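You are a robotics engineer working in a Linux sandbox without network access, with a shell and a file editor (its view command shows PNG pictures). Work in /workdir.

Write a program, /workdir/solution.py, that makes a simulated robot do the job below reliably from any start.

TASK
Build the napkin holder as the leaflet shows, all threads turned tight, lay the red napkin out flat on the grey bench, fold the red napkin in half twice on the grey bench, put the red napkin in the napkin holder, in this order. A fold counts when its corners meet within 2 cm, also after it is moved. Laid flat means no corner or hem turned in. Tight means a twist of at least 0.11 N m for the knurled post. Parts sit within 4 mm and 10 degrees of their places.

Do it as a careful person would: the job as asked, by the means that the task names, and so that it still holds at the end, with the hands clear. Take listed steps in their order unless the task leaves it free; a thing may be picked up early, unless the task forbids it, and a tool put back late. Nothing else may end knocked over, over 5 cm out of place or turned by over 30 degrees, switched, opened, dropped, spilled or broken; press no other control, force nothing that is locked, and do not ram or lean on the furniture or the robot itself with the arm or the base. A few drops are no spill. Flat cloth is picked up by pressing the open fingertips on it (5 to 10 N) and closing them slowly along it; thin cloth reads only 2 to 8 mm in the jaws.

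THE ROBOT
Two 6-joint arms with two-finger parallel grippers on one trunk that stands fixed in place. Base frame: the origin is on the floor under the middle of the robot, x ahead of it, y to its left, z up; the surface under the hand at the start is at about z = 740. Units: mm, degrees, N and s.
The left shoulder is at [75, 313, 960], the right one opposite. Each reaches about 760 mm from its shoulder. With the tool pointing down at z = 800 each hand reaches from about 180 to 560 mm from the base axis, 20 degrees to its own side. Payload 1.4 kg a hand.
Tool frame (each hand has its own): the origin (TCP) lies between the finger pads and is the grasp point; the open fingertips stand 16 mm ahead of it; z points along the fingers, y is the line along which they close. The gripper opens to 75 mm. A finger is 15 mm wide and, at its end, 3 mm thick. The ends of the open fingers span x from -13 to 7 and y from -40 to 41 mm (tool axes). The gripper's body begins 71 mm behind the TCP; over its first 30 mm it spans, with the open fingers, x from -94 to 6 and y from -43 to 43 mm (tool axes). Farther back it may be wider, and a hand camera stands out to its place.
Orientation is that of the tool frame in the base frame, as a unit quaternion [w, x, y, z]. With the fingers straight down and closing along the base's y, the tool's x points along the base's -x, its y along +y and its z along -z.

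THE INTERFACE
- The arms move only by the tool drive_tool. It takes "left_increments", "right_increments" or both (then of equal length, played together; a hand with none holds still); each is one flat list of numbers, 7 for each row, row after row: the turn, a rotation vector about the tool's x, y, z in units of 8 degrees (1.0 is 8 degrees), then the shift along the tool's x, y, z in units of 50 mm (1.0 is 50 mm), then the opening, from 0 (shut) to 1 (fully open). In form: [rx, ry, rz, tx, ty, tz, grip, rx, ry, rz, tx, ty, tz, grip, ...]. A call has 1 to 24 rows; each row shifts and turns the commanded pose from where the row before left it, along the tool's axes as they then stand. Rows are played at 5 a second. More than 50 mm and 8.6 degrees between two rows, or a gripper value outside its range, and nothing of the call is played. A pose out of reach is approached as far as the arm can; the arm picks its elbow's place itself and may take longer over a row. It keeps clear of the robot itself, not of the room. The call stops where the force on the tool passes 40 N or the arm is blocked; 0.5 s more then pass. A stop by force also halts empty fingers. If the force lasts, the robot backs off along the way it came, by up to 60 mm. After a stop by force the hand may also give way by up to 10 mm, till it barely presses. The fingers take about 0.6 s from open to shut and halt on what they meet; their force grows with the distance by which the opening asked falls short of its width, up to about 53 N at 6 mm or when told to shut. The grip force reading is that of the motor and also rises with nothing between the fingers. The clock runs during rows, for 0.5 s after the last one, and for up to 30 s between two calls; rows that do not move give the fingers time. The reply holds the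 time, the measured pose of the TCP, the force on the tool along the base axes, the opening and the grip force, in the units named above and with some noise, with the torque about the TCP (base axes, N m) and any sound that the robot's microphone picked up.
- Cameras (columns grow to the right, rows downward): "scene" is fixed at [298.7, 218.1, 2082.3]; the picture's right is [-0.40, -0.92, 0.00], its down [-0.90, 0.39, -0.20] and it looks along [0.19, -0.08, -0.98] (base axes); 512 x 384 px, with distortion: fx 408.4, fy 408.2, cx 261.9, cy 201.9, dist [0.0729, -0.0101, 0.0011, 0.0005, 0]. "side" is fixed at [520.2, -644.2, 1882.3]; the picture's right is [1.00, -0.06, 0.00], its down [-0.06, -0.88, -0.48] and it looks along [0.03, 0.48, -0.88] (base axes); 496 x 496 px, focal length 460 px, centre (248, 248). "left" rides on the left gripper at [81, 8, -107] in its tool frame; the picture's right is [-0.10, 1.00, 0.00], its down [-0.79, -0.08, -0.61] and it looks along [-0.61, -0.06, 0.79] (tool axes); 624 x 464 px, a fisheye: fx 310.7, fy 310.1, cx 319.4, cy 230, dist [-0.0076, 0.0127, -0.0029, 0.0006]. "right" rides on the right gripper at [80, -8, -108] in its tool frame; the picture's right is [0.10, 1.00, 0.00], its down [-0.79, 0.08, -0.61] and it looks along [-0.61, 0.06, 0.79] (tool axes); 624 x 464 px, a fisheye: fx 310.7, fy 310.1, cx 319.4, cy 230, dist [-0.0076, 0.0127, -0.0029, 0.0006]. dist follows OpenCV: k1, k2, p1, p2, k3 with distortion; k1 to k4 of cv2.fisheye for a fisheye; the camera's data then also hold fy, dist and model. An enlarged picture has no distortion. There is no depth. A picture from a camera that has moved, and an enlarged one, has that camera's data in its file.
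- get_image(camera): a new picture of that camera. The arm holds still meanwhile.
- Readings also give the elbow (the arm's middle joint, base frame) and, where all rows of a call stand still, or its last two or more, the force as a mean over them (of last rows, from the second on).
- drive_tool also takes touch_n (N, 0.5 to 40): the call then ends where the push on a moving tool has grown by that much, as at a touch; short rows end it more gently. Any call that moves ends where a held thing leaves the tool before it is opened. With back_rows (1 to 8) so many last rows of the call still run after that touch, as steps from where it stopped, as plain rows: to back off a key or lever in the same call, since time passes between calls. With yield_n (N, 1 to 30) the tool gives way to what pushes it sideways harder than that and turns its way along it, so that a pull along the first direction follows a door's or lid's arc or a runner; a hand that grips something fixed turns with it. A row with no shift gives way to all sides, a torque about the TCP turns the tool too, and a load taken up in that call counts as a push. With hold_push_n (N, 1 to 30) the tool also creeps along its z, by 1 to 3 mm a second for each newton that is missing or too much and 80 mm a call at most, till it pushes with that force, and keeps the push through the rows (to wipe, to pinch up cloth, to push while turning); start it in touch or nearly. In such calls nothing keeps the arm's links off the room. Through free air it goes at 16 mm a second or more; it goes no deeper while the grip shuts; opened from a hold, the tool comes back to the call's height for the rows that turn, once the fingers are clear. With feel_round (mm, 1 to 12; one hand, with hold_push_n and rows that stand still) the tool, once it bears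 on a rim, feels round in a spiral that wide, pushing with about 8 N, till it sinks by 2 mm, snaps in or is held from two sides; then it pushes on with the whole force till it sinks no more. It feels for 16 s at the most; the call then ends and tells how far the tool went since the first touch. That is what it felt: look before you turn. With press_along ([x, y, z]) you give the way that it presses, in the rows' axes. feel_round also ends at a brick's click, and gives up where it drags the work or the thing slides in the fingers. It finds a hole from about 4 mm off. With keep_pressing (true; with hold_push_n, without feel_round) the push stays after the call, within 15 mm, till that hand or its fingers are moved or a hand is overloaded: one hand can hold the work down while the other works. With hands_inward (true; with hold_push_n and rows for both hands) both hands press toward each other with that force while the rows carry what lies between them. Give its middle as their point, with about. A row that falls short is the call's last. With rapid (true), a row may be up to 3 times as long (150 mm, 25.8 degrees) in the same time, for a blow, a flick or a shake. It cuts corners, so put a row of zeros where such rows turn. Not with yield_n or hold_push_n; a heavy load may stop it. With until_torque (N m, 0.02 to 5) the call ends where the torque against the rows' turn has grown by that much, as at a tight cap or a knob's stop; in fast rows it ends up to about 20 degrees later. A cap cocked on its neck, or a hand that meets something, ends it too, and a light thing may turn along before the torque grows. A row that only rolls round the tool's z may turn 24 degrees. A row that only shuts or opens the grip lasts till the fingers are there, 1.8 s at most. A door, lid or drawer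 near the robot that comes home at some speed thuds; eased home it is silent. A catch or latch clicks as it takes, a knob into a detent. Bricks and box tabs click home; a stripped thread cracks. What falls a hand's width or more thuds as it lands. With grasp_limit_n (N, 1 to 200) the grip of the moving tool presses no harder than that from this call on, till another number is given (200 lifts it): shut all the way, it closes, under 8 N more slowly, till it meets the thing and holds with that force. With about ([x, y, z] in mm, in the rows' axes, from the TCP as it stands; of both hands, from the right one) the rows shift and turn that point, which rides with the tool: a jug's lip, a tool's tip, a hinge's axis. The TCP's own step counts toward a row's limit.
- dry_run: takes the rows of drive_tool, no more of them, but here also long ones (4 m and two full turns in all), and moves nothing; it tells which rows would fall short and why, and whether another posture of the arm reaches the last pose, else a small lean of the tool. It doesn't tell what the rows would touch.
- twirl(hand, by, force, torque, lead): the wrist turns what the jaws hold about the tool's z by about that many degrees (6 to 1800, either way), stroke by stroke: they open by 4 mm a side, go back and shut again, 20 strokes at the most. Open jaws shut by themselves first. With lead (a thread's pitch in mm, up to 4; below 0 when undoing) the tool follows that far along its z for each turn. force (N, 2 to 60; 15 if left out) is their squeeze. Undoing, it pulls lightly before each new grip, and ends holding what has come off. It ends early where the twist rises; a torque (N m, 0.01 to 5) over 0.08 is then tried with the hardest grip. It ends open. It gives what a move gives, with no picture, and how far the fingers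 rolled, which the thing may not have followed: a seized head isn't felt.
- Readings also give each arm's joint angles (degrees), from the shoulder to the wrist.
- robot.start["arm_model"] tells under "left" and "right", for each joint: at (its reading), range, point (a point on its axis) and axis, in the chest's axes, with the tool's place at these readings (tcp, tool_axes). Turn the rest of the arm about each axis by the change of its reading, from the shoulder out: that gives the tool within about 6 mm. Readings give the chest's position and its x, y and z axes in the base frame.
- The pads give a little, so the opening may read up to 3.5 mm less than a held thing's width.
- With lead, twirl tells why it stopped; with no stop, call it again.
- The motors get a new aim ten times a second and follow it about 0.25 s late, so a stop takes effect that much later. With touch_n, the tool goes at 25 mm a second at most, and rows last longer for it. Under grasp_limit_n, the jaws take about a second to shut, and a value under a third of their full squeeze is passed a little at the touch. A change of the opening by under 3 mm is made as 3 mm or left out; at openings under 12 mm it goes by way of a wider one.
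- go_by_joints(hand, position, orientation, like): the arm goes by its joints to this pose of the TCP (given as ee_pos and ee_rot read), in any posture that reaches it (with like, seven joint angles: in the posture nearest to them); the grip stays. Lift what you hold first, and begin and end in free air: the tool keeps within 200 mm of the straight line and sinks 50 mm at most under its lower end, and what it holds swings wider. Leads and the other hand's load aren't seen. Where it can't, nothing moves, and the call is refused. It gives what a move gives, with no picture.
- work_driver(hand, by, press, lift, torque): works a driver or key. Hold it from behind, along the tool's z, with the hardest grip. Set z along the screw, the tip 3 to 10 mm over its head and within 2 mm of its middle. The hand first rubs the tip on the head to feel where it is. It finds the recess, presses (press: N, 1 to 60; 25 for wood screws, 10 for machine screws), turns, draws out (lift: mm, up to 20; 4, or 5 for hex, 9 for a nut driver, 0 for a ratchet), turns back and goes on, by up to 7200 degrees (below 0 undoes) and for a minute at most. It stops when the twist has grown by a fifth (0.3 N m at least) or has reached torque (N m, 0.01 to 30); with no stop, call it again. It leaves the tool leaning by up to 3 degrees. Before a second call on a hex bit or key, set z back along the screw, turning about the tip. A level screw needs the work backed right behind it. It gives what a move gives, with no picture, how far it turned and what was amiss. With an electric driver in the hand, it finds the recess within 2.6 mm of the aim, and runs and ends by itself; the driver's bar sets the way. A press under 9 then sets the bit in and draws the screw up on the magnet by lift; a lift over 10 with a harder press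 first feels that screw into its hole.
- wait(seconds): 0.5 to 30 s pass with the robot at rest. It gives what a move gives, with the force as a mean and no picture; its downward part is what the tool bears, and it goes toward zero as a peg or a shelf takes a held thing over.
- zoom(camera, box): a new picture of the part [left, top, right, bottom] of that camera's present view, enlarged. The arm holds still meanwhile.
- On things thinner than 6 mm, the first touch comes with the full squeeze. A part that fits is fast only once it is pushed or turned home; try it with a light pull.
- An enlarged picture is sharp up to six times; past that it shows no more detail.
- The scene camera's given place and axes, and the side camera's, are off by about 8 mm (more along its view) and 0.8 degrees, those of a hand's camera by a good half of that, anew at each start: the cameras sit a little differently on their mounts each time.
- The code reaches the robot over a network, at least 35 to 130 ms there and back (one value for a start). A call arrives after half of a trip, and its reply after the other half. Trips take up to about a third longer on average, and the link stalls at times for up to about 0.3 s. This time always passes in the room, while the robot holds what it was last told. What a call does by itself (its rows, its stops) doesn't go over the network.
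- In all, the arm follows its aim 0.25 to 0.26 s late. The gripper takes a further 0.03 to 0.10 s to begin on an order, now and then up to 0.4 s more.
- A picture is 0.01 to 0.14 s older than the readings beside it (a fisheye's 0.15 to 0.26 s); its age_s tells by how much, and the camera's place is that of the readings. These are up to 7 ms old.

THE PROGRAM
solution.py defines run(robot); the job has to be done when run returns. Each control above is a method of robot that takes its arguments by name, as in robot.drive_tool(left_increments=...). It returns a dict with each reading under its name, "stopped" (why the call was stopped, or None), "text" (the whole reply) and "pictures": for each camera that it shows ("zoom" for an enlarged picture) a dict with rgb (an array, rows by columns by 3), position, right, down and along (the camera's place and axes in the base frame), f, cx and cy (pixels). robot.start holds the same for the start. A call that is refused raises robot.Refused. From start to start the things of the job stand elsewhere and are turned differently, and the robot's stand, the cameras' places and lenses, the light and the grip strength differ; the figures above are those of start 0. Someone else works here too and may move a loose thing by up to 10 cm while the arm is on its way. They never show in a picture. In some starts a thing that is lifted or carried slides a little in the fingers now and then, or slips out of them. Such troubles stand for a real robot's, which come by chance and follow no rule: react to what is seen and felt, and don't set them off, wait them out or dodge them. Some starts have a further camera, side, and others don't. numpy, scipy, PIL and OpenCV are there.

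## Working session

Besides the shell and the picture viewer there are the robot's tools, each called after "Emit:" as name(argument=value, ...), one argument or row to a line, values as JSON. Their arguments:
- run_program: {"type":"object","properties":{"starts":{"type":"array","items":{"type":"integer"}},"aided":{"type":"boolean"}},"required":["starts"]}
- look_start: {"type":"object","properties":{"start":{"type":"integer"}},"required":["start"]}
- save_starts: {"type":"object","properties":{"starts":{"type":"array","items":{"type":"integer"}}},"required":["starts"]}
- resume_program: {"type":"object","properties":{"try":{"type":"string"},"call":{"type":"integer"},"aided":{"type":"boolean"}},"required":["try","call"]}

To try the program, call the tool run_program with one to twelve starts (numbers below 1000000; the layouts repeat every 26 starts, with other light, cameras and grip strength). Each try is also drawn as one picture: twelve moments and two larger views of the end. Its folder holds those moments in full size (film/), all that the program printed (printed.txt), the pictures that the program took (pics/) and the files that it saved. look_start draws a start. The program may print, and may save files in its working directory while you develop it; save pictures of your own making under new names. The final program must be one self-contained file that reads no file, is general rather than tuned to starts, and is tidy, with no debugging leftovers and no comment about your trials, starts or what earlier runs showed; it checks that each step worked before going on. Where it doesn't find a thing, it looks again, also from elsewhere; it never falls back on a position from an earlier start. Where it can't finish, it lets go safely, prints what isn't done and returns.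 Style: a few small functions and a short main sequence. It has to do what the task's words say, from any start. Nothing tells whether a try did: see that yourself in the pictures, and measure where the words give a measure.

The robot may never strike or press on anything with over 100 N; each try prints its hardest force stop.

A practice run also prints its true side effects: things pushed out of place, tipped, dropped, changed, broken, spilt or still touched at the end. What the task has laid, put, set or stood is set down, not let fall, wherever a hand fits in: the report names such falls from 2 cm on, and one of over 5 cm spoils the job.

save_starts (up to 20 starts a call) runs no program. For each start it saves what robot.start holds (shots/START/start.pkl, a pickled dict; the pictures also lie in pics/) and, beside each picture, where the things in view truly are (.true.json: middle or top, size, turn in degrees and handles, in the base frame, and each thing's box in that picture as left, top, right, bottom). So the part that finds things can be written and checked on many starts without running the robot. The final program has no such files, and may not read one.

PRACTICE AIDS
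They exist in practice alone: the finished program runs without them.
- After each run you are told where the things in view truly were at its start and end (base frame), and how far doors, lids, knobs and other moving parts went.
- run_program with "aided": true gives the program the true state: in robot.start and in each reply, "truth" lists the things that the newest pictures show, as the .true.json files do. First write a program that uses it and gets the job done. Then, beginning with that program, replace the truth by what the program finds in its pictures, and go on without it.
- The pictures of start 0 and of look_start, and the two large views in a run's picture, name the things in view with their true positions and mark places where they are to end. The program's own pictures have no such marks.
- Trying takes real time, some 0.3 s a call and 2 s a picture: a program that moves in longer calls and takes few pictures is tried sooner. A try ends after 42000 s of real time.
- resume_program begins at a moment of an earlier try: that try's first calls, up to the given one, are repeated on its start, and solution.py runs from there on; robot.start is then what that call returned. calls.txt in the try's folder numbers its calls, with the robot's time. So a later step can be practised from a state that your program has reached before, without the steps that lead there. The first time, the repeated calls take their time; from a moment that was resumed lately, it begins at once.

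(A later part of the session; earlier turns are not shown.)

View /workdir/a.png

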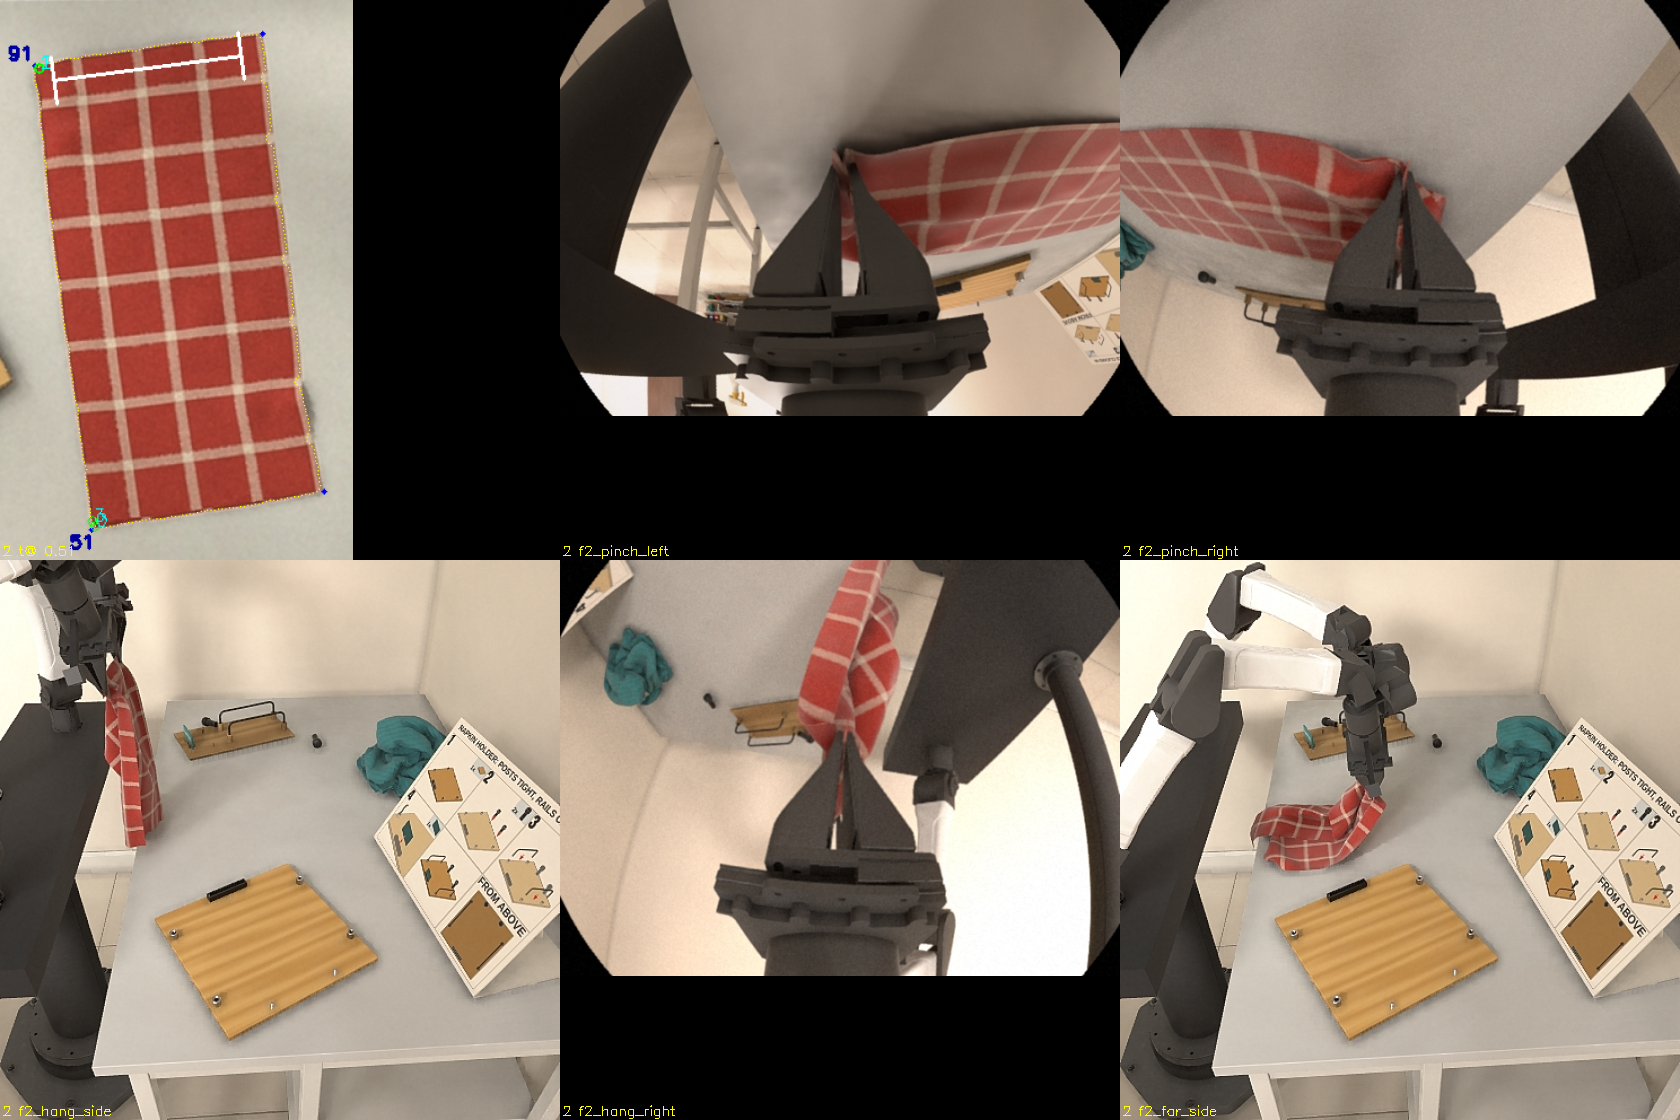

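```bash
cd /workdir && cat > tests/pl.py <<'E'
def closeup(room, h, name, half=55):
    v = h.picture(); z = room.rig.zoom(v, carry(h.pose, box((0,), (-half, half), (-15, 40)))); keep(z, name)
def lab_pinch(room, c, h, place, closing, opening, tilt, press, pace, still, name, lean=20, shots=(2, 4, 6), frame=None, lift=50):
    rig = room.rig
    tools = [flat_pose(*place, heading(closing), CLOTH_Z) @ turn(X, l) @ turn(Z, yaw) @ DOWN @ pose(-FINGERTIPS) for l in (lean, -lean) for yaw in (90, -90)]
    tool = max(tools, key=lambda t: (t[1, 2] + t[1, 0]) * -h.side - 9 * (h.slack(t) < 2))
    if (tool[1, 0] * -h.side) > 0: pass
    tool = moved(tool @ pose(FINGERTIPS) @ turn(X, tilt * np.sign(tool[:2, 1] @ closing)) @ pose(-FINGERTIPS), 4 * Z)
    travel(room, h, backed(tool, 40), opening); h.go(tool, 20); h.settle(tool, 2, 1)
    tool = moved(tool, seen_shift(h, c, place, np.zeros(3))); h.settle(tool, 1.3, 3)
    rest = moved(h.aim, -6 * Z); F = frame if frame is not None else flat_pose(*place, heading(closing), CLOTH_Z)
    def tell(n):
        closeup(room, h, f'{name}{n}'); tc = carry(inv(F), tcs(room)); tc = tc[norm(tc[:, :2]) < 110]
        say('  ', name, n, h.width, carry(inv(F) @ h.pose, FINGERTIPS).round().astype(int).tolist(), tc.round().astype(int).tolist())
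    rig.drive({h: [(h.pushing(rest, -s * press * Z, FINGERTIPS), opening) for s in (0, .3, .6, 1, 1)]}); tell(0)
    ws = [*np.arange(opening, 11, -pace)[1:], 0, 0]; way = np.r_[closing, 0]; at_ = lambda w: moved(rest, still * (opening - max(w, 4)) / 2 * way)
    rows = [(h.pushing(at_(w), -press * Z, FINGERTIPS) @ shift(0.6 * (i % 2)), w) for i, w in enumerate(ws)]
    cuts = [0, len(rows) // 4, len(rows) // 2, len(rows) - 3, len(rows)]
    for n, (a, b) in enumerate(zip(cuts, cuts[1:])):
        rig.drive({h: rows[a:b]}); tell(n + 1)
    h.go(at_(0), 15); h.go(moved(h.aim, lift * Z), 20); tell(5)
E
cat > tests/ob2.py <<'E'
VARS = [dict(depth=40, opening=46, tilt=1.5, press=8, pace=5, still=0), dict(depth=54, opening=60, tilt=0, press=12, pace=5, still=1), dict(depth=66, opening=57, tilt=0.5, press=7, pace=5, still=0)]
@guard
def run(robot):
    room, _ = restore(robot, '091_start2', 108); relink(room); v = dict(VARS[(run_no() - 92) % len(VARS)]); say(v)
    c = look(room, 't'); p = end_pinches(*c.rectangle(), v.pop('depth'), v['opening'], (12, 12))[1]
    lab_pinch(room, c, room.rig.right, p.place, p.closing, name='p', **v)
E
python3 build.py tests/cloth_common.py tests/outback.py tests/pl.py tests/ob2.py
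```

```text
(no output)
```

Emit:
resume_program(
  try="091_start2",
  call=12,
  aided=true,
)

```text
start 2: the program ran to its end; ended at 25 s after 5 calls; force stops 0; side effects: napkin is still touched; picture: runs/092_start2/film.png
truly, at the start (base frame, mm): napkin holder middle [501.0, -301.0, 752.0], turned -152.0 degrees; name plate middle [334.0, 392.0, 769.0], turned -69.0 degrees; wire rail middle [491.0, 491.0, 778.0], turned -69.0 degrees; knurled post middle [388.0, 492.0, 757.0], turned -115.0 degrees; wire rail middle [517.0, 426.0, 778.0], turned -69.0 degrees; knurled post middle [673.0, 387.0, 751.0], turned 4.0 degrees; red napkin middle [492.0, 147.0, 760.0], its own corners [[519.0, 202.0, 741.0], [597.0, 111.0, 741.0], [521.0, 47.0, 741.0], [347.0, 227.0, 741.0]], 24% lying open; grey bench top [648.0, 80.0, 740.0], turned -90.0 degrees; napkin holder top [501.0, -301.0, 752.0], turned -152.0 degrees; rail board middle [453.0, 439.0, 755.0], turned -69.0 degrees
truly, at the end (base frame, mm): napkin holder middle [501.0, -301.0, 752.0], turned -152.0 degrees; name plate middle [334.0, 392.0, 769.0], turned -69.0 degrees; wire rail middle [491.0, 491.0, 778.0], turned -69.0 degrees; knurled post middle [388.0, 492.0, 757.0], turned -115.0 degrees; wire rail middle [517.0, 426.0, 778.0], turned -69.0 degrees; knurled post middle [673.0, 387.0, 751.0], turned 4.0 degrees; red napkin middle [476.0, 171.0, 757.0], its own corners [[522.0, 211.0, 741.0], [574.0, 111.0, 741.0], [497.0, 96.0, 741.0], [346.0, 235.0, 741.0]], 22% lying open; grey bench top [648.0, 80.0, 740.0], turned -90.0 degrees; napkin holder top [501.0, -301.0, 752.0], turned -152.0 degrees; rail board middle [453.0, 439.0, 755.0], turned -69.0 degrees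; teal t-shirt middle [882.0, 250.0, 781.0], its own corners (two of the hem, then the upper outer ends) [[838.0, 114.0, 742.0], [863.0, 250.0, 741.0], [959.0, 164.0, 743.0], [803.0, 180.0, 741.0]], the middle of its top edge [891.0, 389.0, 749.0], 13% lying open
{'depth': 40, 'opening': 46, 'tilt': 1.5, 'press': 8, 'pace': 5, 'still': 0}
EXC Mishap('the right hand is blocked') ['run:2609', 'run:2763', 'lab_pinch:2744', 'travel:783']
```

```bash
cd /workdir && sed -i 's/run_no() - 92/run_no() - 93/' tests/ob2.py && python3 build.py tests/cloth_common.py tests/outback.py tests/pl.py tests/ob2.py; sed -n '106,110p' runs/091_start2/calls.txt | cut -c1-100
```

```text
106 190.7 s drive_tool
107 190.8 s get_image
108 191.0 s zoom
109 195.4 s drive_tool
110 199.9 s drive_tool
```

Emit:
resume_program(
  try="091_start2",
  call=108,
  aided=true,
)

```text
start 2: the program ran to its end; ended at 220 s after 28 calls; force stops 0; side effects: napkin is still touched; picture: runs/093_start2/film.png
truly, at the start (base frame, mm): napkin holder middle [501.0, -301.0, 752.0], turned -152.0 degrees; name plate middle [334.0, 392.0, 769.0], turned -69.0 degrees; wire rail middle [491.0, 491.0, 778.0], turned -69.0 degrees; knurled post middle [388.0, 492.0, 757.0], turned -115.0 degrees; wire rail middle [517.0, 426.0, 778.0], turned -69.0 degrees; knurled post middle [673.0, 387.0, 751.0], turned 4.0 degrees; red napkin middle [492.0, 147.0, 760.0], its own corners [[519.0, 202.0, 741.0], [597.0, 111.0, 741.0], [521.0, 47.0, 741.0], [347.0, 227.0, 741.0]], 24% lying open; grey bench top [648.0, 80.0, 740.0], turned -90.0 degrees; napkin holder top [501.0, -301.0, 752.0], turned -152.0 degrees; rail board middle [453.0, 439.0, 755.0], turned -69.0 degrees
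truly, at the end (base frame, mm): napkin holder middle [501.0, -301.0, 752.0], turned -152.0 degrees; name plate middle [334.0, 392.0, 769.0], turned -69.0 degrees; wire rail middle [491.0, 491.0, 778.0], turned -69.0 degrees; knurled post middle [388.0, 492.0, 757.0], turned -115.0 degrees; wire rail middle [517.0, 426.0, 778.0], turned -69.0 degrees; knurled post middle [673.0, 387.0, 751.0], turned 4.0 degrees; red napkin middle [461.0, 14.0, 743.0], its own corners [[660.0, -55.0, 741.0], [290.0, -89.0, 741.0], [309.0, -84.0, 775.0], [651.0, -60.0, 741.0]], 50% lying open; grey bench top [648.0, 80.0, 740.0], turned -90.0 degrees; napkin holder top [501.0, -301.0, 752.0], turned -152.0 degrees; rail board middle [453.0, 439.0, 755.0], turned -69.0 degrees
{'depth': 40, 'opening': 46, 'tilt': 1.5, 'press': 8, 'pace': 5, 'still': 0}
   p 0 46.3 [3, 4, 3] [[-7, -1, -1], [-8, 0, 2]]
   p 1 36.1 [5, 5, 3] [[-9, 0, -1], [-7, 0, 2]]
   p 2 25.2 [7, 6, 3] [[-1, 1, -1], [2, 1, -1]]
   p 3 20.0 [8, 6, 3] [[3, 2, -2], [8, 4, -1]]
   p 4 6.2 [10, 7, 3] [[13, 4, -2], [14, 4, -2]]
   p 5 1.6 [-6, -1, 43] [[-26, -2, -1], [-7, 1, 33]]
```

Emit:
resume_program(
  try="091_start2",
  call=108,
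  aided=true,
)

```text
start 2: the program ran to its end; ended at 210 s after 27 calls; force stops 0; side effects: napkin is still touched; picture: runs/094_start2/film.png
truly, at the start (base frame, mm): napkin holder middle [501.0, -301.0, 752.0], turned -152.0 degrees; name plate middle [334.0, 392.0, 769.0], turned -69.0 degrees; wire rail middle [491.0, 491.0, 778.0], turned -69.0 degrees; knurled post middle [388.0, 492.0, 757.0], turned -115.0 degrees; wire rail middle [517.0, 426.0, 778.0], turned -69.0 degrees; knurled post middle [673.0, 387.0, 751.0], turned 4.0 degrees; red napkin middle [492.0, 147.0, 760.0], its own corners [[519.0, 202.0, 741.0], [597.0, 111.0, 741.0], [521.0, 47.0, 741.0], [347.0, 227.0, 741.0]], 24% lying open; grey bench top [648.0, 80.0, 740.0], turned -90.0 degrees; napkin holder top [501.0, -301.0, 752.0], turned -152.0 degrees; rail board middle [453.0, 439.0, 755.0], turned -69.0 degrees
truly, at the end (base frame, mm): napkin holder middle [501.0, -301.0, 752.0], turned -152.0 degrees; name plate middle [334.0, 392.0, 769.0], turned -69.0 degrees; wire rail middle [491.0, 491.0, 778.0], turned -69.0 degrees; knurled post middle [388.0, 492.0, 757.0], turned -115.0 degrees; wire rail middle [517.0, 426.0, 778.0], turned -69.0 degrees; knurled post middle [673.0, 387.0, 751.0], turned 4.0 degrees; red napkin middle [479.0, 19.0, 745.0], its own corners [[676.0, -44.0, 741.0], [348.0, -78.0, 780.0], [347.0, -71.0, 789.0], [671.0, -47.0, 741.0]], 48% lying open; grey bench top [648.0, 80.0, 740.0], turned -90.0 degrees; napkin holder top [501.0, -301.0, 752.0], turned -152.0 degrees; rail board middle [453.0, 439.0, 755.0], turned -69.0 degrees
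{'depth': 54, 'opening': 60, 'tilt': 0, 'press': 12, 'pace': 5, 'still': 1}
   p 0 60.3 [1, 2, 2] [[-13, -4, -1], [-14, -3, 0]]
   p 1 49.4 [4, 3, 2] [[-15, -2, -1], [-16, 0, -1]]
   p 2 33.5 [11, 6, 2] [[2, 3, 0], [0, 2, -1]]
   p 3 20.0 [17, 7, 2] [[14, 6, 0], [13, 4, -1]]
   p 4 5.7 [24, 6, 2] [[24, 8, 2], [24, 14, 11]]
   p 5 2.3 [25, 2, 42] [[26, 2, 38], [26, 9, 47]]
```

Emit:
resume_program(
  try="091_start2",
  call=108,
  aided=true,
)

```text
start 2: the program ran to its end; ended at 212 s after 28 calls; force stops 0; side effects: napkin is still touched; picture: runs/095_start2/film.png
truly, at the start (base frame, mm): napkin holder middle [501.0, -301.0, 752.0], turned -152.0 degrees; name plate middle [334.0, 392.0, 769.0], turned -69.0 degrees; wire rail middle [491.0, 491.0, 778.0], turned -69.0 degrees; knurled post middle [388.0, 492.0, 757.0], turned -115.0 degrees; wire rail middle [517.0, 426.0, 778.0], turned -69.0 degrees; knurled post middle [673.0, 387.0, 751.0], turned 4.0 degrees; red napkin middle [492.0, 147.0, 760.0], its own corners [[519.0, 202.0, 741.0], [597.0, 111.0, 741.0], [521.0, 47.0, 741.0], [347.0, 227.0, 741.0]], 24% lying open; grey bench top [648.0, 80.0, 740.0], turned -90.0 degrees; napkin holder top [501.0, -301.0, 752.0], turned -152.0 degrees; rail board middle [453.0, 439.0, 755.0], turned -69.0 degrees
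truly, at the end (base frame, mm): napkin holder middle [501.0, -301.0, 752.0], turned -152.0 degrees; name plate middle [334.0, 392.0, 769.0], turned -69.0 degrees; wire rail middle [491.0, 491.0, 778.0], turned -69.0 degrees; knurled post middle [388.0, 492.0, 757.0], turned -115.0 degrees; wire rail middle [517.0, 426.0, 778.0], turned -69.0 degrees; knurled post middle [673.0, 387.0, 751.0], turned 4.0 degrees; red napkin middle [460.0, 12.0, 746.0], its own corners [[658.0, -56.0, 741.0], [309.0, -75.0, 771.0], [324.0, -73.0, 766.0], [641.0, -68.0, 741.0]], 47% lying open; grey bench top [648.0, 80.0, 740.0], turned -90.0 degrees; napkin holder top [501.0, -301.0, 752.0], turned -152.0 degrees; rail board middle [453.0, 439.0, 755.0], turned -69.0 degrees
{'depth': 66, 'opening': 57, 'tilt': 0.5, 'press': 7, 'pace': 5, 'still': 0}
   p 0 57.5 [4, 5, 3] [[-26, 3, -2], [-26, 4, -2]]
   p 1 46.5 [3, 7, 3] [[-21, 4, -2], [-21, 5, -1]]
   p 2 30.9 [4, 7, 3] [[-13, 5, -2], [-13, 6, -1]]
   p 3 16.4 [4, 8, 3] [[-4, 6, -2], [-4, 7, -1]]
   p 4 6.0 [6, 9, 3] [[-2, 9, -2], [-2, 10, -1]]
   p 5 2.1 [-4, 2, 41] [[-26, 10, 29], [-11, 10, 24]]
```

```bash
cd /workdir && cat > dev/seq.py <<'E'
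# seq.py "tries" names... : one row per try, whole pictures
from vc import *
def T(r,n,size=320):
    tile=np.zeros((size*3//4,size,3),np.uint8); p=f'/workdir/runs/{r}/{n.rstrip("@")}.png'
    if not os.path.exists(p): return tile
    if n.endswith('@'): c=cl(r,n[:-1]); im=drawcloth(c,c.tc,1,28)
    else: im=np.array(Image.open(p).convert('RGB'))
    k=min(size/im.shape[1],tile.shape[0]/im.shape[0]); im=cv2.resize(im,None,fx=k,fy=k,interpolation=cv2.INTER_AREA)[:tile.shape[0],:size]; tile[:im.shape[0],:im.shape[1]]=im
    cv2.putText(tile,f'{r[:3]} {n}',(2,tile.shape[0]-5),0,.45,(255,255,0),1); return tile
size=int(os.environ.get('S',320))
save('/workdir/a.png',np.vstack([np.hstack([T(r,n,size) for n in sys.argv[2:]]) for r in sys.argv[1].split()]))
E
rm -f a.png; S=330 ./py dev/seq.py "093_start2 094_start2 095_start2" p0 p1 p2 p3 p4 p5
```

```text
(no output)
```

View /workdir/a.png

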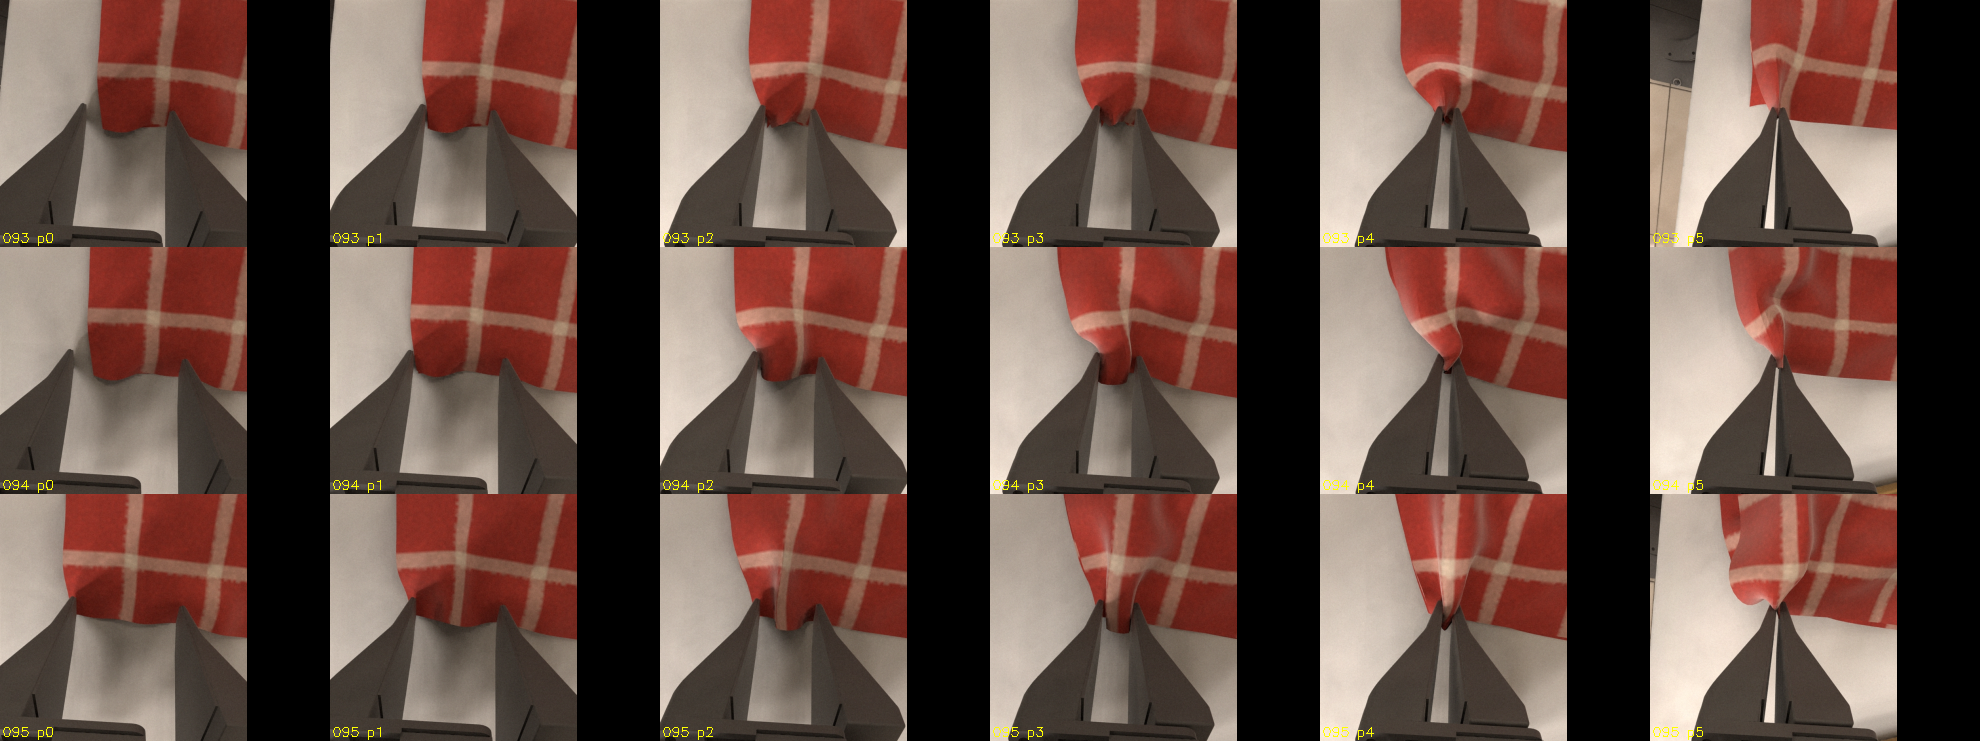

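```bash
cd /workdir
./py - <<'E'
from sub import sub
sub('h_handling.py', '''opening late press pace", defaults=(0.0, 0.0, True, False, PINCH_OPENING, False, 12.0, 5.0))''', '''opening late press pace edge", defaults=(0.0, 0.0, True, False, PINCH_OPENING, False, 12.0, 5.0, False))''')
sub('h_handling.py', '''        travel(room, hand, backed(tool, 45 + 25 * pinch.late), pinch.opening)''', '''        travel(room, hand, backed(moved(tool, drawn_to(pinch, pinch.opening)), 45 + 25 * pinch.late), pinch.opening)''')
sub('h_handling.py', '''(not pinch.even)) @ pose(-FINGERTIPS), 4 * Z)''', '''(not pinch.even and not pinch.edge)) @ pose(-FINGERTIPS), 4 * Z + drawn_to(pinch, hand.opening))''')
sub('h_handling.py', '''def pinch_up(''', '''def drawn_to(pinch, width):
    """Where the hand stands at an opening; at an edge the inner finger stands still while the outer one pushes the hem to it."""
    return np.r_[pinch.closing, 0] * pinch.edge * -max(width, 4) / 2


def pinch_up(''')
sub('h_handling.py', '''    rests = {hand: moved(hand.aim, -6 * Z) for hand in pinches}
    pressed = {hand: [hand.pushing(rest, -share * pinches[hand].press * Z, FINGERTIPS) for share in (0, 0.3, 0.6, 1, 1)] for hand, rest in rests.items()}
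    widths = {hand: [*np.arange(hand.opening, 11, -pinch.pace)[1:], 0, 0] for hand, pinch in pinches.items()}
    rig.drive({hand: [(tool, hand.opening) for tool in tools] for hand, tools in pressed.items()})
    if rig.drive({hand: [(tools[-1] @ shift(0.6 * (i % 2)), width) for i, width in enumerate(widths[hand])] for hand, tools in pressed.items()}):
        rig.drive({hand: [(tools[-1], hand.width)] * 2 + [(tools[-1], 0)] * 3 for hand, tools in pressed.items()})
''', '''    rests = {hand: moved(hand.aim, -6 * Z - drawn_to(pinch, hand.opening)) for hand, pinch in pinches.items()}

    def pressed(hand, width, share=1.0, jiggle=0.0):
        return hand.pushing(moved(rests[hand], drawn_to(pinches[hand], width)), -share * pinches[hand].press * Z, FINGERTIPS) @ shift(jiggle), width

    rig.drive({hand: [pressed(hand, hand.opening, share) for share in (0, 0.3, 0.6, 1, 1)] for hand in pinches})
    if rig.drive({hand: [pressed(hand, width, 1, 0.6 * (i % 2)) for i, width in enumerate([*np.arange(hand.opening, 11, -pinch.pace)[1:], 0, 0])]
                  for hand, pinch in pinches.items()}):
        rig.drive({hand: [pressed(hand, hand.width)] * 2 + [pressed(hand, 0)] * 3 for hand in pinches})
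''')
E
cat > tests/outback.py <<'E'
DEPTH = 56
BACK_PULL = Pull([(-70, 350, 0), (-70, 330, 0)], [], [(-35, 315, 0), (10, 280, 0), (70, 220, 0), (125, 158, 0), (142, 138, 5), (108, 138, 10), (72, 116, 15), (42, 86, 15), (20, 54, 15), (5, 27, 10), (0, 8, 5)], 66)
LAY_PULL = Pull([(135, 165, 5), (135, 138, 5)], [], [(105, 124, 10), (72, 103, 15), (44, 77, 15), (22, 49, 15), (7, 25, 10), (0, 8, 5)], 66)
def end_pinches(frame, size, inward=None, sides=(18, 18), opening=64):
    if inward is None: inward = frame[:2, 1] * np.sign(frame[0, 1])
    k = np.abs(inward @ frame[:2, :2]).argmax(); inward = frame[:2, k] * np.sign(inward @ frame[:2, k]); hem = at(frame)[:2] - size[k] / 2 * inward
    return [Pinch(hem + s * (size[1 - k] / 2 - side) * square_to(inward) + DEPTH * inward, inward, opening=opening, edge=True) for s, side in zip((1, -1), sides)]
def back_drape(room, pinches, pull=None):
    middle = free_place(room, (NAPKIN / 2 + 50, NAPKIN / 2), heading(room.bench[:, 0]), (370, 0))
    return Drape(room, [[p] for p in pinches], pinches[0].closing, middle @ shift(DEPTH - NAPKIN / 4), pull or BACK_PULL).plan()
def plan_turn(room, cloth):
    start = cloth.rectangle()[0]
    start = flat_pose(*at(start)[:2], heading(start[:, 0] * np.sign(start[0, 0])), CLOTH_Z)
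    best = (np.inf, None)
    for by in (60, -60, 75, -75, 90, -90):
        end = free_place(room, (NAPKIN / 2, NAPKIN), heading(room.bench[:, 0]) + by, (460, 20))
        fold = back_drape(room, end_pinches(end, (NAPKIN / 2, NAPKIN)))
        slide = Slide(room, start, end, (np.sign(by) * 55, 100)).plan()
        print("   turn", by, at(end), slide.cost, fold.cost)
        best = min(best, (slide.cost / 2 + fold.cost, slide), key=lambda choice: choice[0])
    return best[1]
def where(d, name, cams=()):
    snap(d.room, name, cams) if cams else d.room.rig.robot.get_image(camera='scene')
    tips = np.array([carry(h.pose, FINGERTIPS) for h in d.room.rig.hands])
    say(' ', name, offs(d, tcs(d.room)), offs(d, tips), [h.width for h in d.room.rig.hands])
def play_back(d, c):
    rig = d.room.rig; first = 8
    d.shifts = pinch_up(d.room, c, {hand: (path[0], d.grips[hand][1]) for hand, path in d.paths(0, 1).items()})
    snap(d.room, 'pinch', ['left', 'right']); say('  pinch', carry(inv(d.start), tcs(d.room)).round().astype(int).tolist(), [h.width for h in rig.hands])
    sweep(rig, d.paths(1, 8), 40); rig.update(rig.robot.wait(seconds=0.5)); where(d, 'hang', ['side', 'right'])
    if d.pull is BACK_PULL:
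        first = 13; sweep(rig, d.paths(8, 13), 35); where(d, 'far', ['side', 'right'])
        tc = carry(inv(d.end), tcs(d.room)); low = tc[np.argsort(tc[:, 2])[:2]].mean(0); by = low[0] + DEPTH + 3
        d.stops[13:] = d.stops[13:] + np.linspace(0.3, 3, len(d.stops) - 13).clip(0, 1)[:, None, None] * (pose(by * d.end[:3, 0]) - np.eye(4))
    sweep(rig, d.paths(first, -2), 25); where(d, 'down', ['side', 'right'])
    parting = d.pull.parting; shares = np.linspace(0, 1, 2 + parting // 15)[1:]
    rig.drive({hand: [(blend(*path[:2], share), share * parting) for share in shares] for hand, path in d.paths(-3).items()}); where(d, 'open', ['right'])
    rig.drive({hand: [(blend(*path[1:], share), parting) for share in (0.4, 1)] for hand, path in d.paths(-3).items()})
E
cat > tests/ob1.py <<'E'
@guard
def run(robot):
    room, _ = restore(robot, '091_start2', 108); relink(room)
    c = look(room, 't'); tag[0] = 'f2'
    d = back_drape(room, end_pinches(*c.rectangle())); mark(c, d); say('  start', carry(inv(d.start), c.tc).round().astype(int).tolist()); play_back(d, c)
    c = look(room, 'f2'); say(f'f2 {pair_gaps(c.tc)[-1]} {c.rectangle()[1].round()} {offs(d, c.tc)}', room.rig.robot.n); tag[0] = 's'
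    if pair_gaps(c.tc)[-1] > 45: return
    d = back_drape(room, end_pinches(*c.rectangle(), X[:2], (22, 22)), LAY_PULL); mark(c, d); say('  start', carry(inv(d.start), c.tc).round().astype(int).tolist()); play_back(d, c)
    c = look(room, 's'); say(f's {pair_gaps(c.tc)[-1]} {c.rectangle()[1].round()} {offs(d, c.tc)}', room.rig.robot.n)
E
python3 build.py tests/cloth_common.py tests/outback.py tests/ob1.py
```

```text
(no output)
```

Emit:
resume_program(
  try="091_start2",
  call=108,
  aided=true,
)

```text
start 2: the program ran to its end; ended at 235 s after 33 calls; force stops 0; side effects: none; picture: runs/096_start2/film.png
truly, at the start (base frame, mm): napkin holder middle [501.0, -301.0, 752.0], turned -152.0 degrees; name plate middle [334.0, 392.0, 769.0], turned -69.0 degrees; wire rail middle [491.0, 491.0, 778.0], turned -69.0 degrees; knurled post middle [388.0, 492.0, 757.0], turned -115.0 degrees; wire rail middle [517.0, 426.0, 778.0], turned -69.0 degrees; knurled post middle [673.0, 387.0, 751.0], turned 4.0 degrees; red napkin middle [492.0, 147.0, 760.0], its own corners [[519.0, 202.0, 741.0], [597.0, 111.0, 741.0], [521.0, 47.0, 741.0], [347.0, 227.0, 741.0]], 24% lying open; grey bench top [648.0, 80.0, 740.0], turned -90.0 degrees; napkin holder top [501.0, -301.0, 752.0], turned -152.0 degrees; rail board middle [453.0, 439.0, 755.0], turned -69.0 degrees
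truly, at the end (base frame, mm): napkin holder middle [501.0, -301.0, 752.0], turned -152.0 degrees; name plate middle [334.0, 392.0, 769.0], turned -69.0 degrees; wire rail middle [491.0, 491.0, 778.0], turned -69.0 degrees; knurled post middle [388.0, 492.0, 757.0], turned -115.0 degrees; wire rail middle [517.0, 426.0, 778.0], turned -69.0 degrees; knurled post middle [673.0, 387.0, 751.0], turned 4.0 degrees; red napkin middle [364.0, 39.0, 753.0], its own corners [[233.0, 98.0, 716.0], [411.0, 11.0, 743.0], [278.0, -78.0, 741.0], [274.0, -56.0, 741.0]], 28% lying open; grey bench top [648.0, 80.0, 740.0], turned -90.0 degrees; napkin holder top [501.0, -301.0, 752.0], turned -152.0 degrees; rail board middle [453.0, 439.0, 755.0], turned -69.0 degrees
  start [[324, -90, -1], [-51, -87, -1], [-50, -86, 0], [320, -92, -1]]
  pinch [[316, -80, -1], [-5, -77, 0], [-4, -78, 4], [312, -82, -1]] [2.6, 9.1]
  hang [[-116, 85, -34], [-120, 61, 215], [-76, -78, 327], [-63, -42, -1]] [[-73, 75, 330], [-71, -70, 330]] [2.6, 9.1]
  far [[-134, 98, -29], [59, -10, 48], [134, -82, 133], [-87, -51, -1]] [[137, 73, 138], [140, -71, 135]] [2.6, 9.1]
  down [[-131, 102, -27], [48, 17, 1], [-49, -82, 26], [-88, -51, -1]] [[-41, 75, 39], [-46, -70, 28]] [2.6, 9.1]
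  open [[-132, 102, -27], [48, 17, 1], [-76, -75, -2], [-89, -50, -1]] [[-47, 75, 32], [-58, -71, 8]] [13.5, 13.0]
f2 200 [216. 224.] [[-130, 104, -26], [48, 17, 1], [-85, -72, -1], [-89, -50, -1]] 141
```

```bash
cd /workdir && rm -f a.png; ./py dev/pick.py 096 3 560 2/f2_pinch_left 2/f2_pinch_right 2/f2_hang_side 2/f2_hang_right 2/f2_far_side 2/f2_down_right; grep -v "turn " runs/096_start2/log.txt | head -14 | cut -c1-160
```

```text
[checkpoint t: call 110]
t open 0.51 share 0.50: sim 191 real 1 call 110
   plan 8 [('left', [323.0, 91.0], 98, [20, 24, 21]), ('right', [344.0, -72.0], -82, [20, 24, 21])] [352.   0. 742.]
  start [[324, -90, -1], [-51, -87, -1], [-50, -86, 0], [320, -92, -1]]
   seen left [-3 -3] 0.94881666 0.8905029296875
   seen right [0 6] 0.9448751 0.91534423828125
   pinched 1.5 [('left', 2.6), ('right', 9.1)]
  pinch [[316, -80, -1], [-5, -77, 0], [-4, -78, 4], [312, -82, -1]] [2.6, 9.1]
  hang [[-116, 85, -34], [-120, 61, 215], [-76, -78, 327], [-63, -42, -1]] [[-73, 75, 330], [-71, -70, 330]] [2.6, 9.1]
  far [[-134, 98, -29], [59, -10, 48], [134, -82, 133], [-87, -51, -1]] [[137, 73, 138], [140, -71, 135]] [2.6, 9.1]
  down [[-131, 102, -27], [48, 17, 1], [-49, -82, 26], [-88, -51, -1]] [[-41, 75, 39], [-46, -70, 28]] [2.6, 9.1]
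  open [[-132, 102, -27], [48, 17, 1], [-76, -75, -2], [-89, -50, -1]] [[-47, 75, 32], [-58, -71, 8]] [13.5, 13.0]
[checkpoint f2: call 141]
f2 open 0.28 share 0.27: sim 234 real 126 call 141
```

View /workdir/a.png

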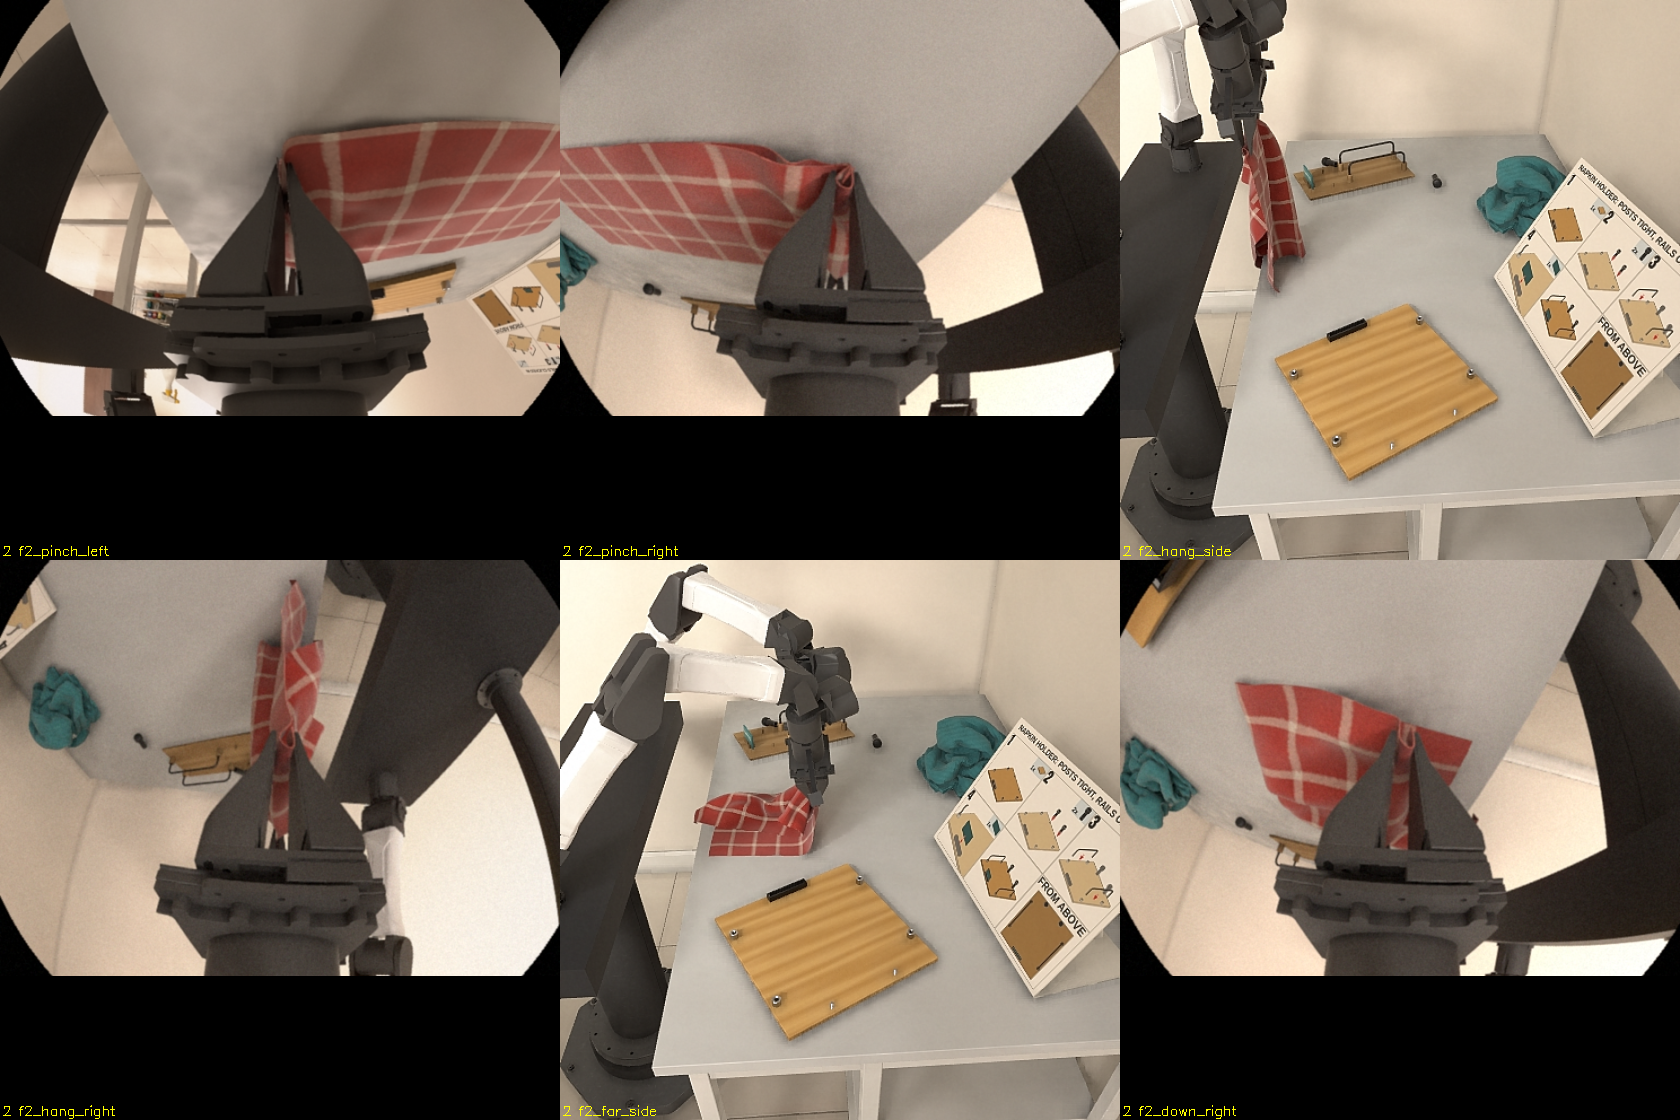

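```bash
cd /workdir && ./py - <<'E'
from util import *
C=calls('096_start2')
for n,(name,a,r) in enumerate(C):
    if name=='drive_tool' and n>17: print(n,len(a.get('left_increments',a.get('right_increments')))//7,np.round(np.array(a.get('right_increments',[0]*7))[6::7]*75),r['right_grip_width'],r['text'][:230].replace('\n',' | '))
E
grep -h "stopped" runs/090_start*/log.txt | sed 's/.*stopped in row [0-9]*//' | cut -c1-70 | sort | uniq -c; grep -n "def hand_balls" -A22 src/a_geometry.py src/a_zshapes.py | cut -d- -f3- | cut -c1-200
```

```text
21 11 [0. 0. 0. 0. 0. 0. 0. 0. 0. 0. 0.] 9.1 time: 219.2 | left_ee_pos: [500.4, 59.4, 902.2] | left_ee_rot: [0.186, 0.713, 0.672, -0.07] | left_wrist_force: [3.7, -2.6, 1.7] | left_moment: [0.04, 0.1, 0.1] | left_grip_width: 2.6 | left_grasp_force: 56.9 | left_joint angles: [28.3, 40.9, 0
24 14 [0. 0. 0. 0. 0. 0. 0. 0. 0. 0. 0. 0. 0. 0.] 9.1 time: 222.7 | left_ee_pos: [320.4, 54.6, 802.2] | left_ee_rot: [0.24, 0.71, 0.661, -0.034] | left_wrist_force: [-3.7, 2.9, 1.1] | left_moment: [-0.04, -0.06, 0.18] | left_grip_width: 2.6 | left_grasp_force: 56.4 | left_joint angles: [46.6, 16.9
27 5 [13. 26. 40. 53. 66.] 13.0 time: 224.3 | left_ee_pos: [315.0, 55.0, 794.1] | left_ee_rot: [0.228, 0.713, 0.661, -0.043] | left_wrist_force: [-0.4, -0.5, -0.5] | left_moment: [0.03, -0.04, -0.04] | left_grip_width: 13.5 | left_grasp_force: 0.0 | left_joint angles: [46.7, 
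29 2 [66. 66.] 66.3 time: 225.7 | left_ee_pos: [297.7, 54.2, 788.4] | left_ee_rot: [0.212, 0.712, 0.666, -0.06] | left_wrist_force: [0.4, -0.8, 0.2] | left_moment: [0.0, -0.01, 0.0] | left_grip_width: 66.3 | left_grasp_force: 0.1 | left_joint angles: [48.1, 18.0, 
30 18 [0] 66.3 time: 230.0 | left_ee_pos: [203.6, 470.7, 976.0] | left_ee_rot: [0.031, -0.231, 0.972, 0.029] | left_wrist_force: [0.2, -0.1, -0.1] | left_moment: [0.0, -0.03, -0.04] | left_grip_width: 66.3 | left_grasp_force: 0.0 | left_joint angles: [-45.6, 
31 18 [66. 66. 66. 66. 66. 66. 66. 66. 66. 66. 66. 66. 66. 66. 66. 66. 66. 66.] 66.3 time: 234.2 | left_ee_pos: [203.7, 470.7, 976.0] | left_ee_rot: [0.031, -0.231, 0.972, 0.029] | left_wrist_force: [0.3, -0.4, -0.9] | left_moment: [0.0, -0.03, -0.05] | left_grip_width: 66.3 | left_grasp_force: 0.1 | left_joint angles: [-45.6, 
      6  (left hand): the held thing left the tool; the commanded pose is now 
      1  (right hand): the force on the tool passed its limit at 40 N (the rea
     13  (right hand): the held thing left the tool; the commanded pose is now
src/a_zshapes.py:54:def hand_balls(width):
    """Balls (centre, radius) that cover the hand and wrist, in the tool's frame."""
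    balls = []
    for z, low, thick in ((14, -7, 3), (7, -12, 4.5), (0, -17, 5.5), (-10, -25, 7.5), (-20, -33, 11.5),
                          (-32, -42, 16), (-46, -56, 22), (-60, -92, 25)):
        radius = thick / 2
        for x in np.linspace(low + radius, 7 - radius, int((7 - low) / max(thick, 7)) + 2):
            balls += [(x, s * (width / 2 + radius), z, radius) for s in (1, -1)]
    balls += [(x, y, -84, 17) for x in (-76, -44, -12) for y in (-30, 0, 30)]
    balls += [(-44, 0, z, 34) for z in (-115, -145)] + [(-44, 0, -180, 46), (-44, 0, -225, 50)]
    balls += [(x, 0, -120, 10) for x in (10, 30, 50, 70)] + [(90, 0, -118, 28)]
    return np.array(balls)
```

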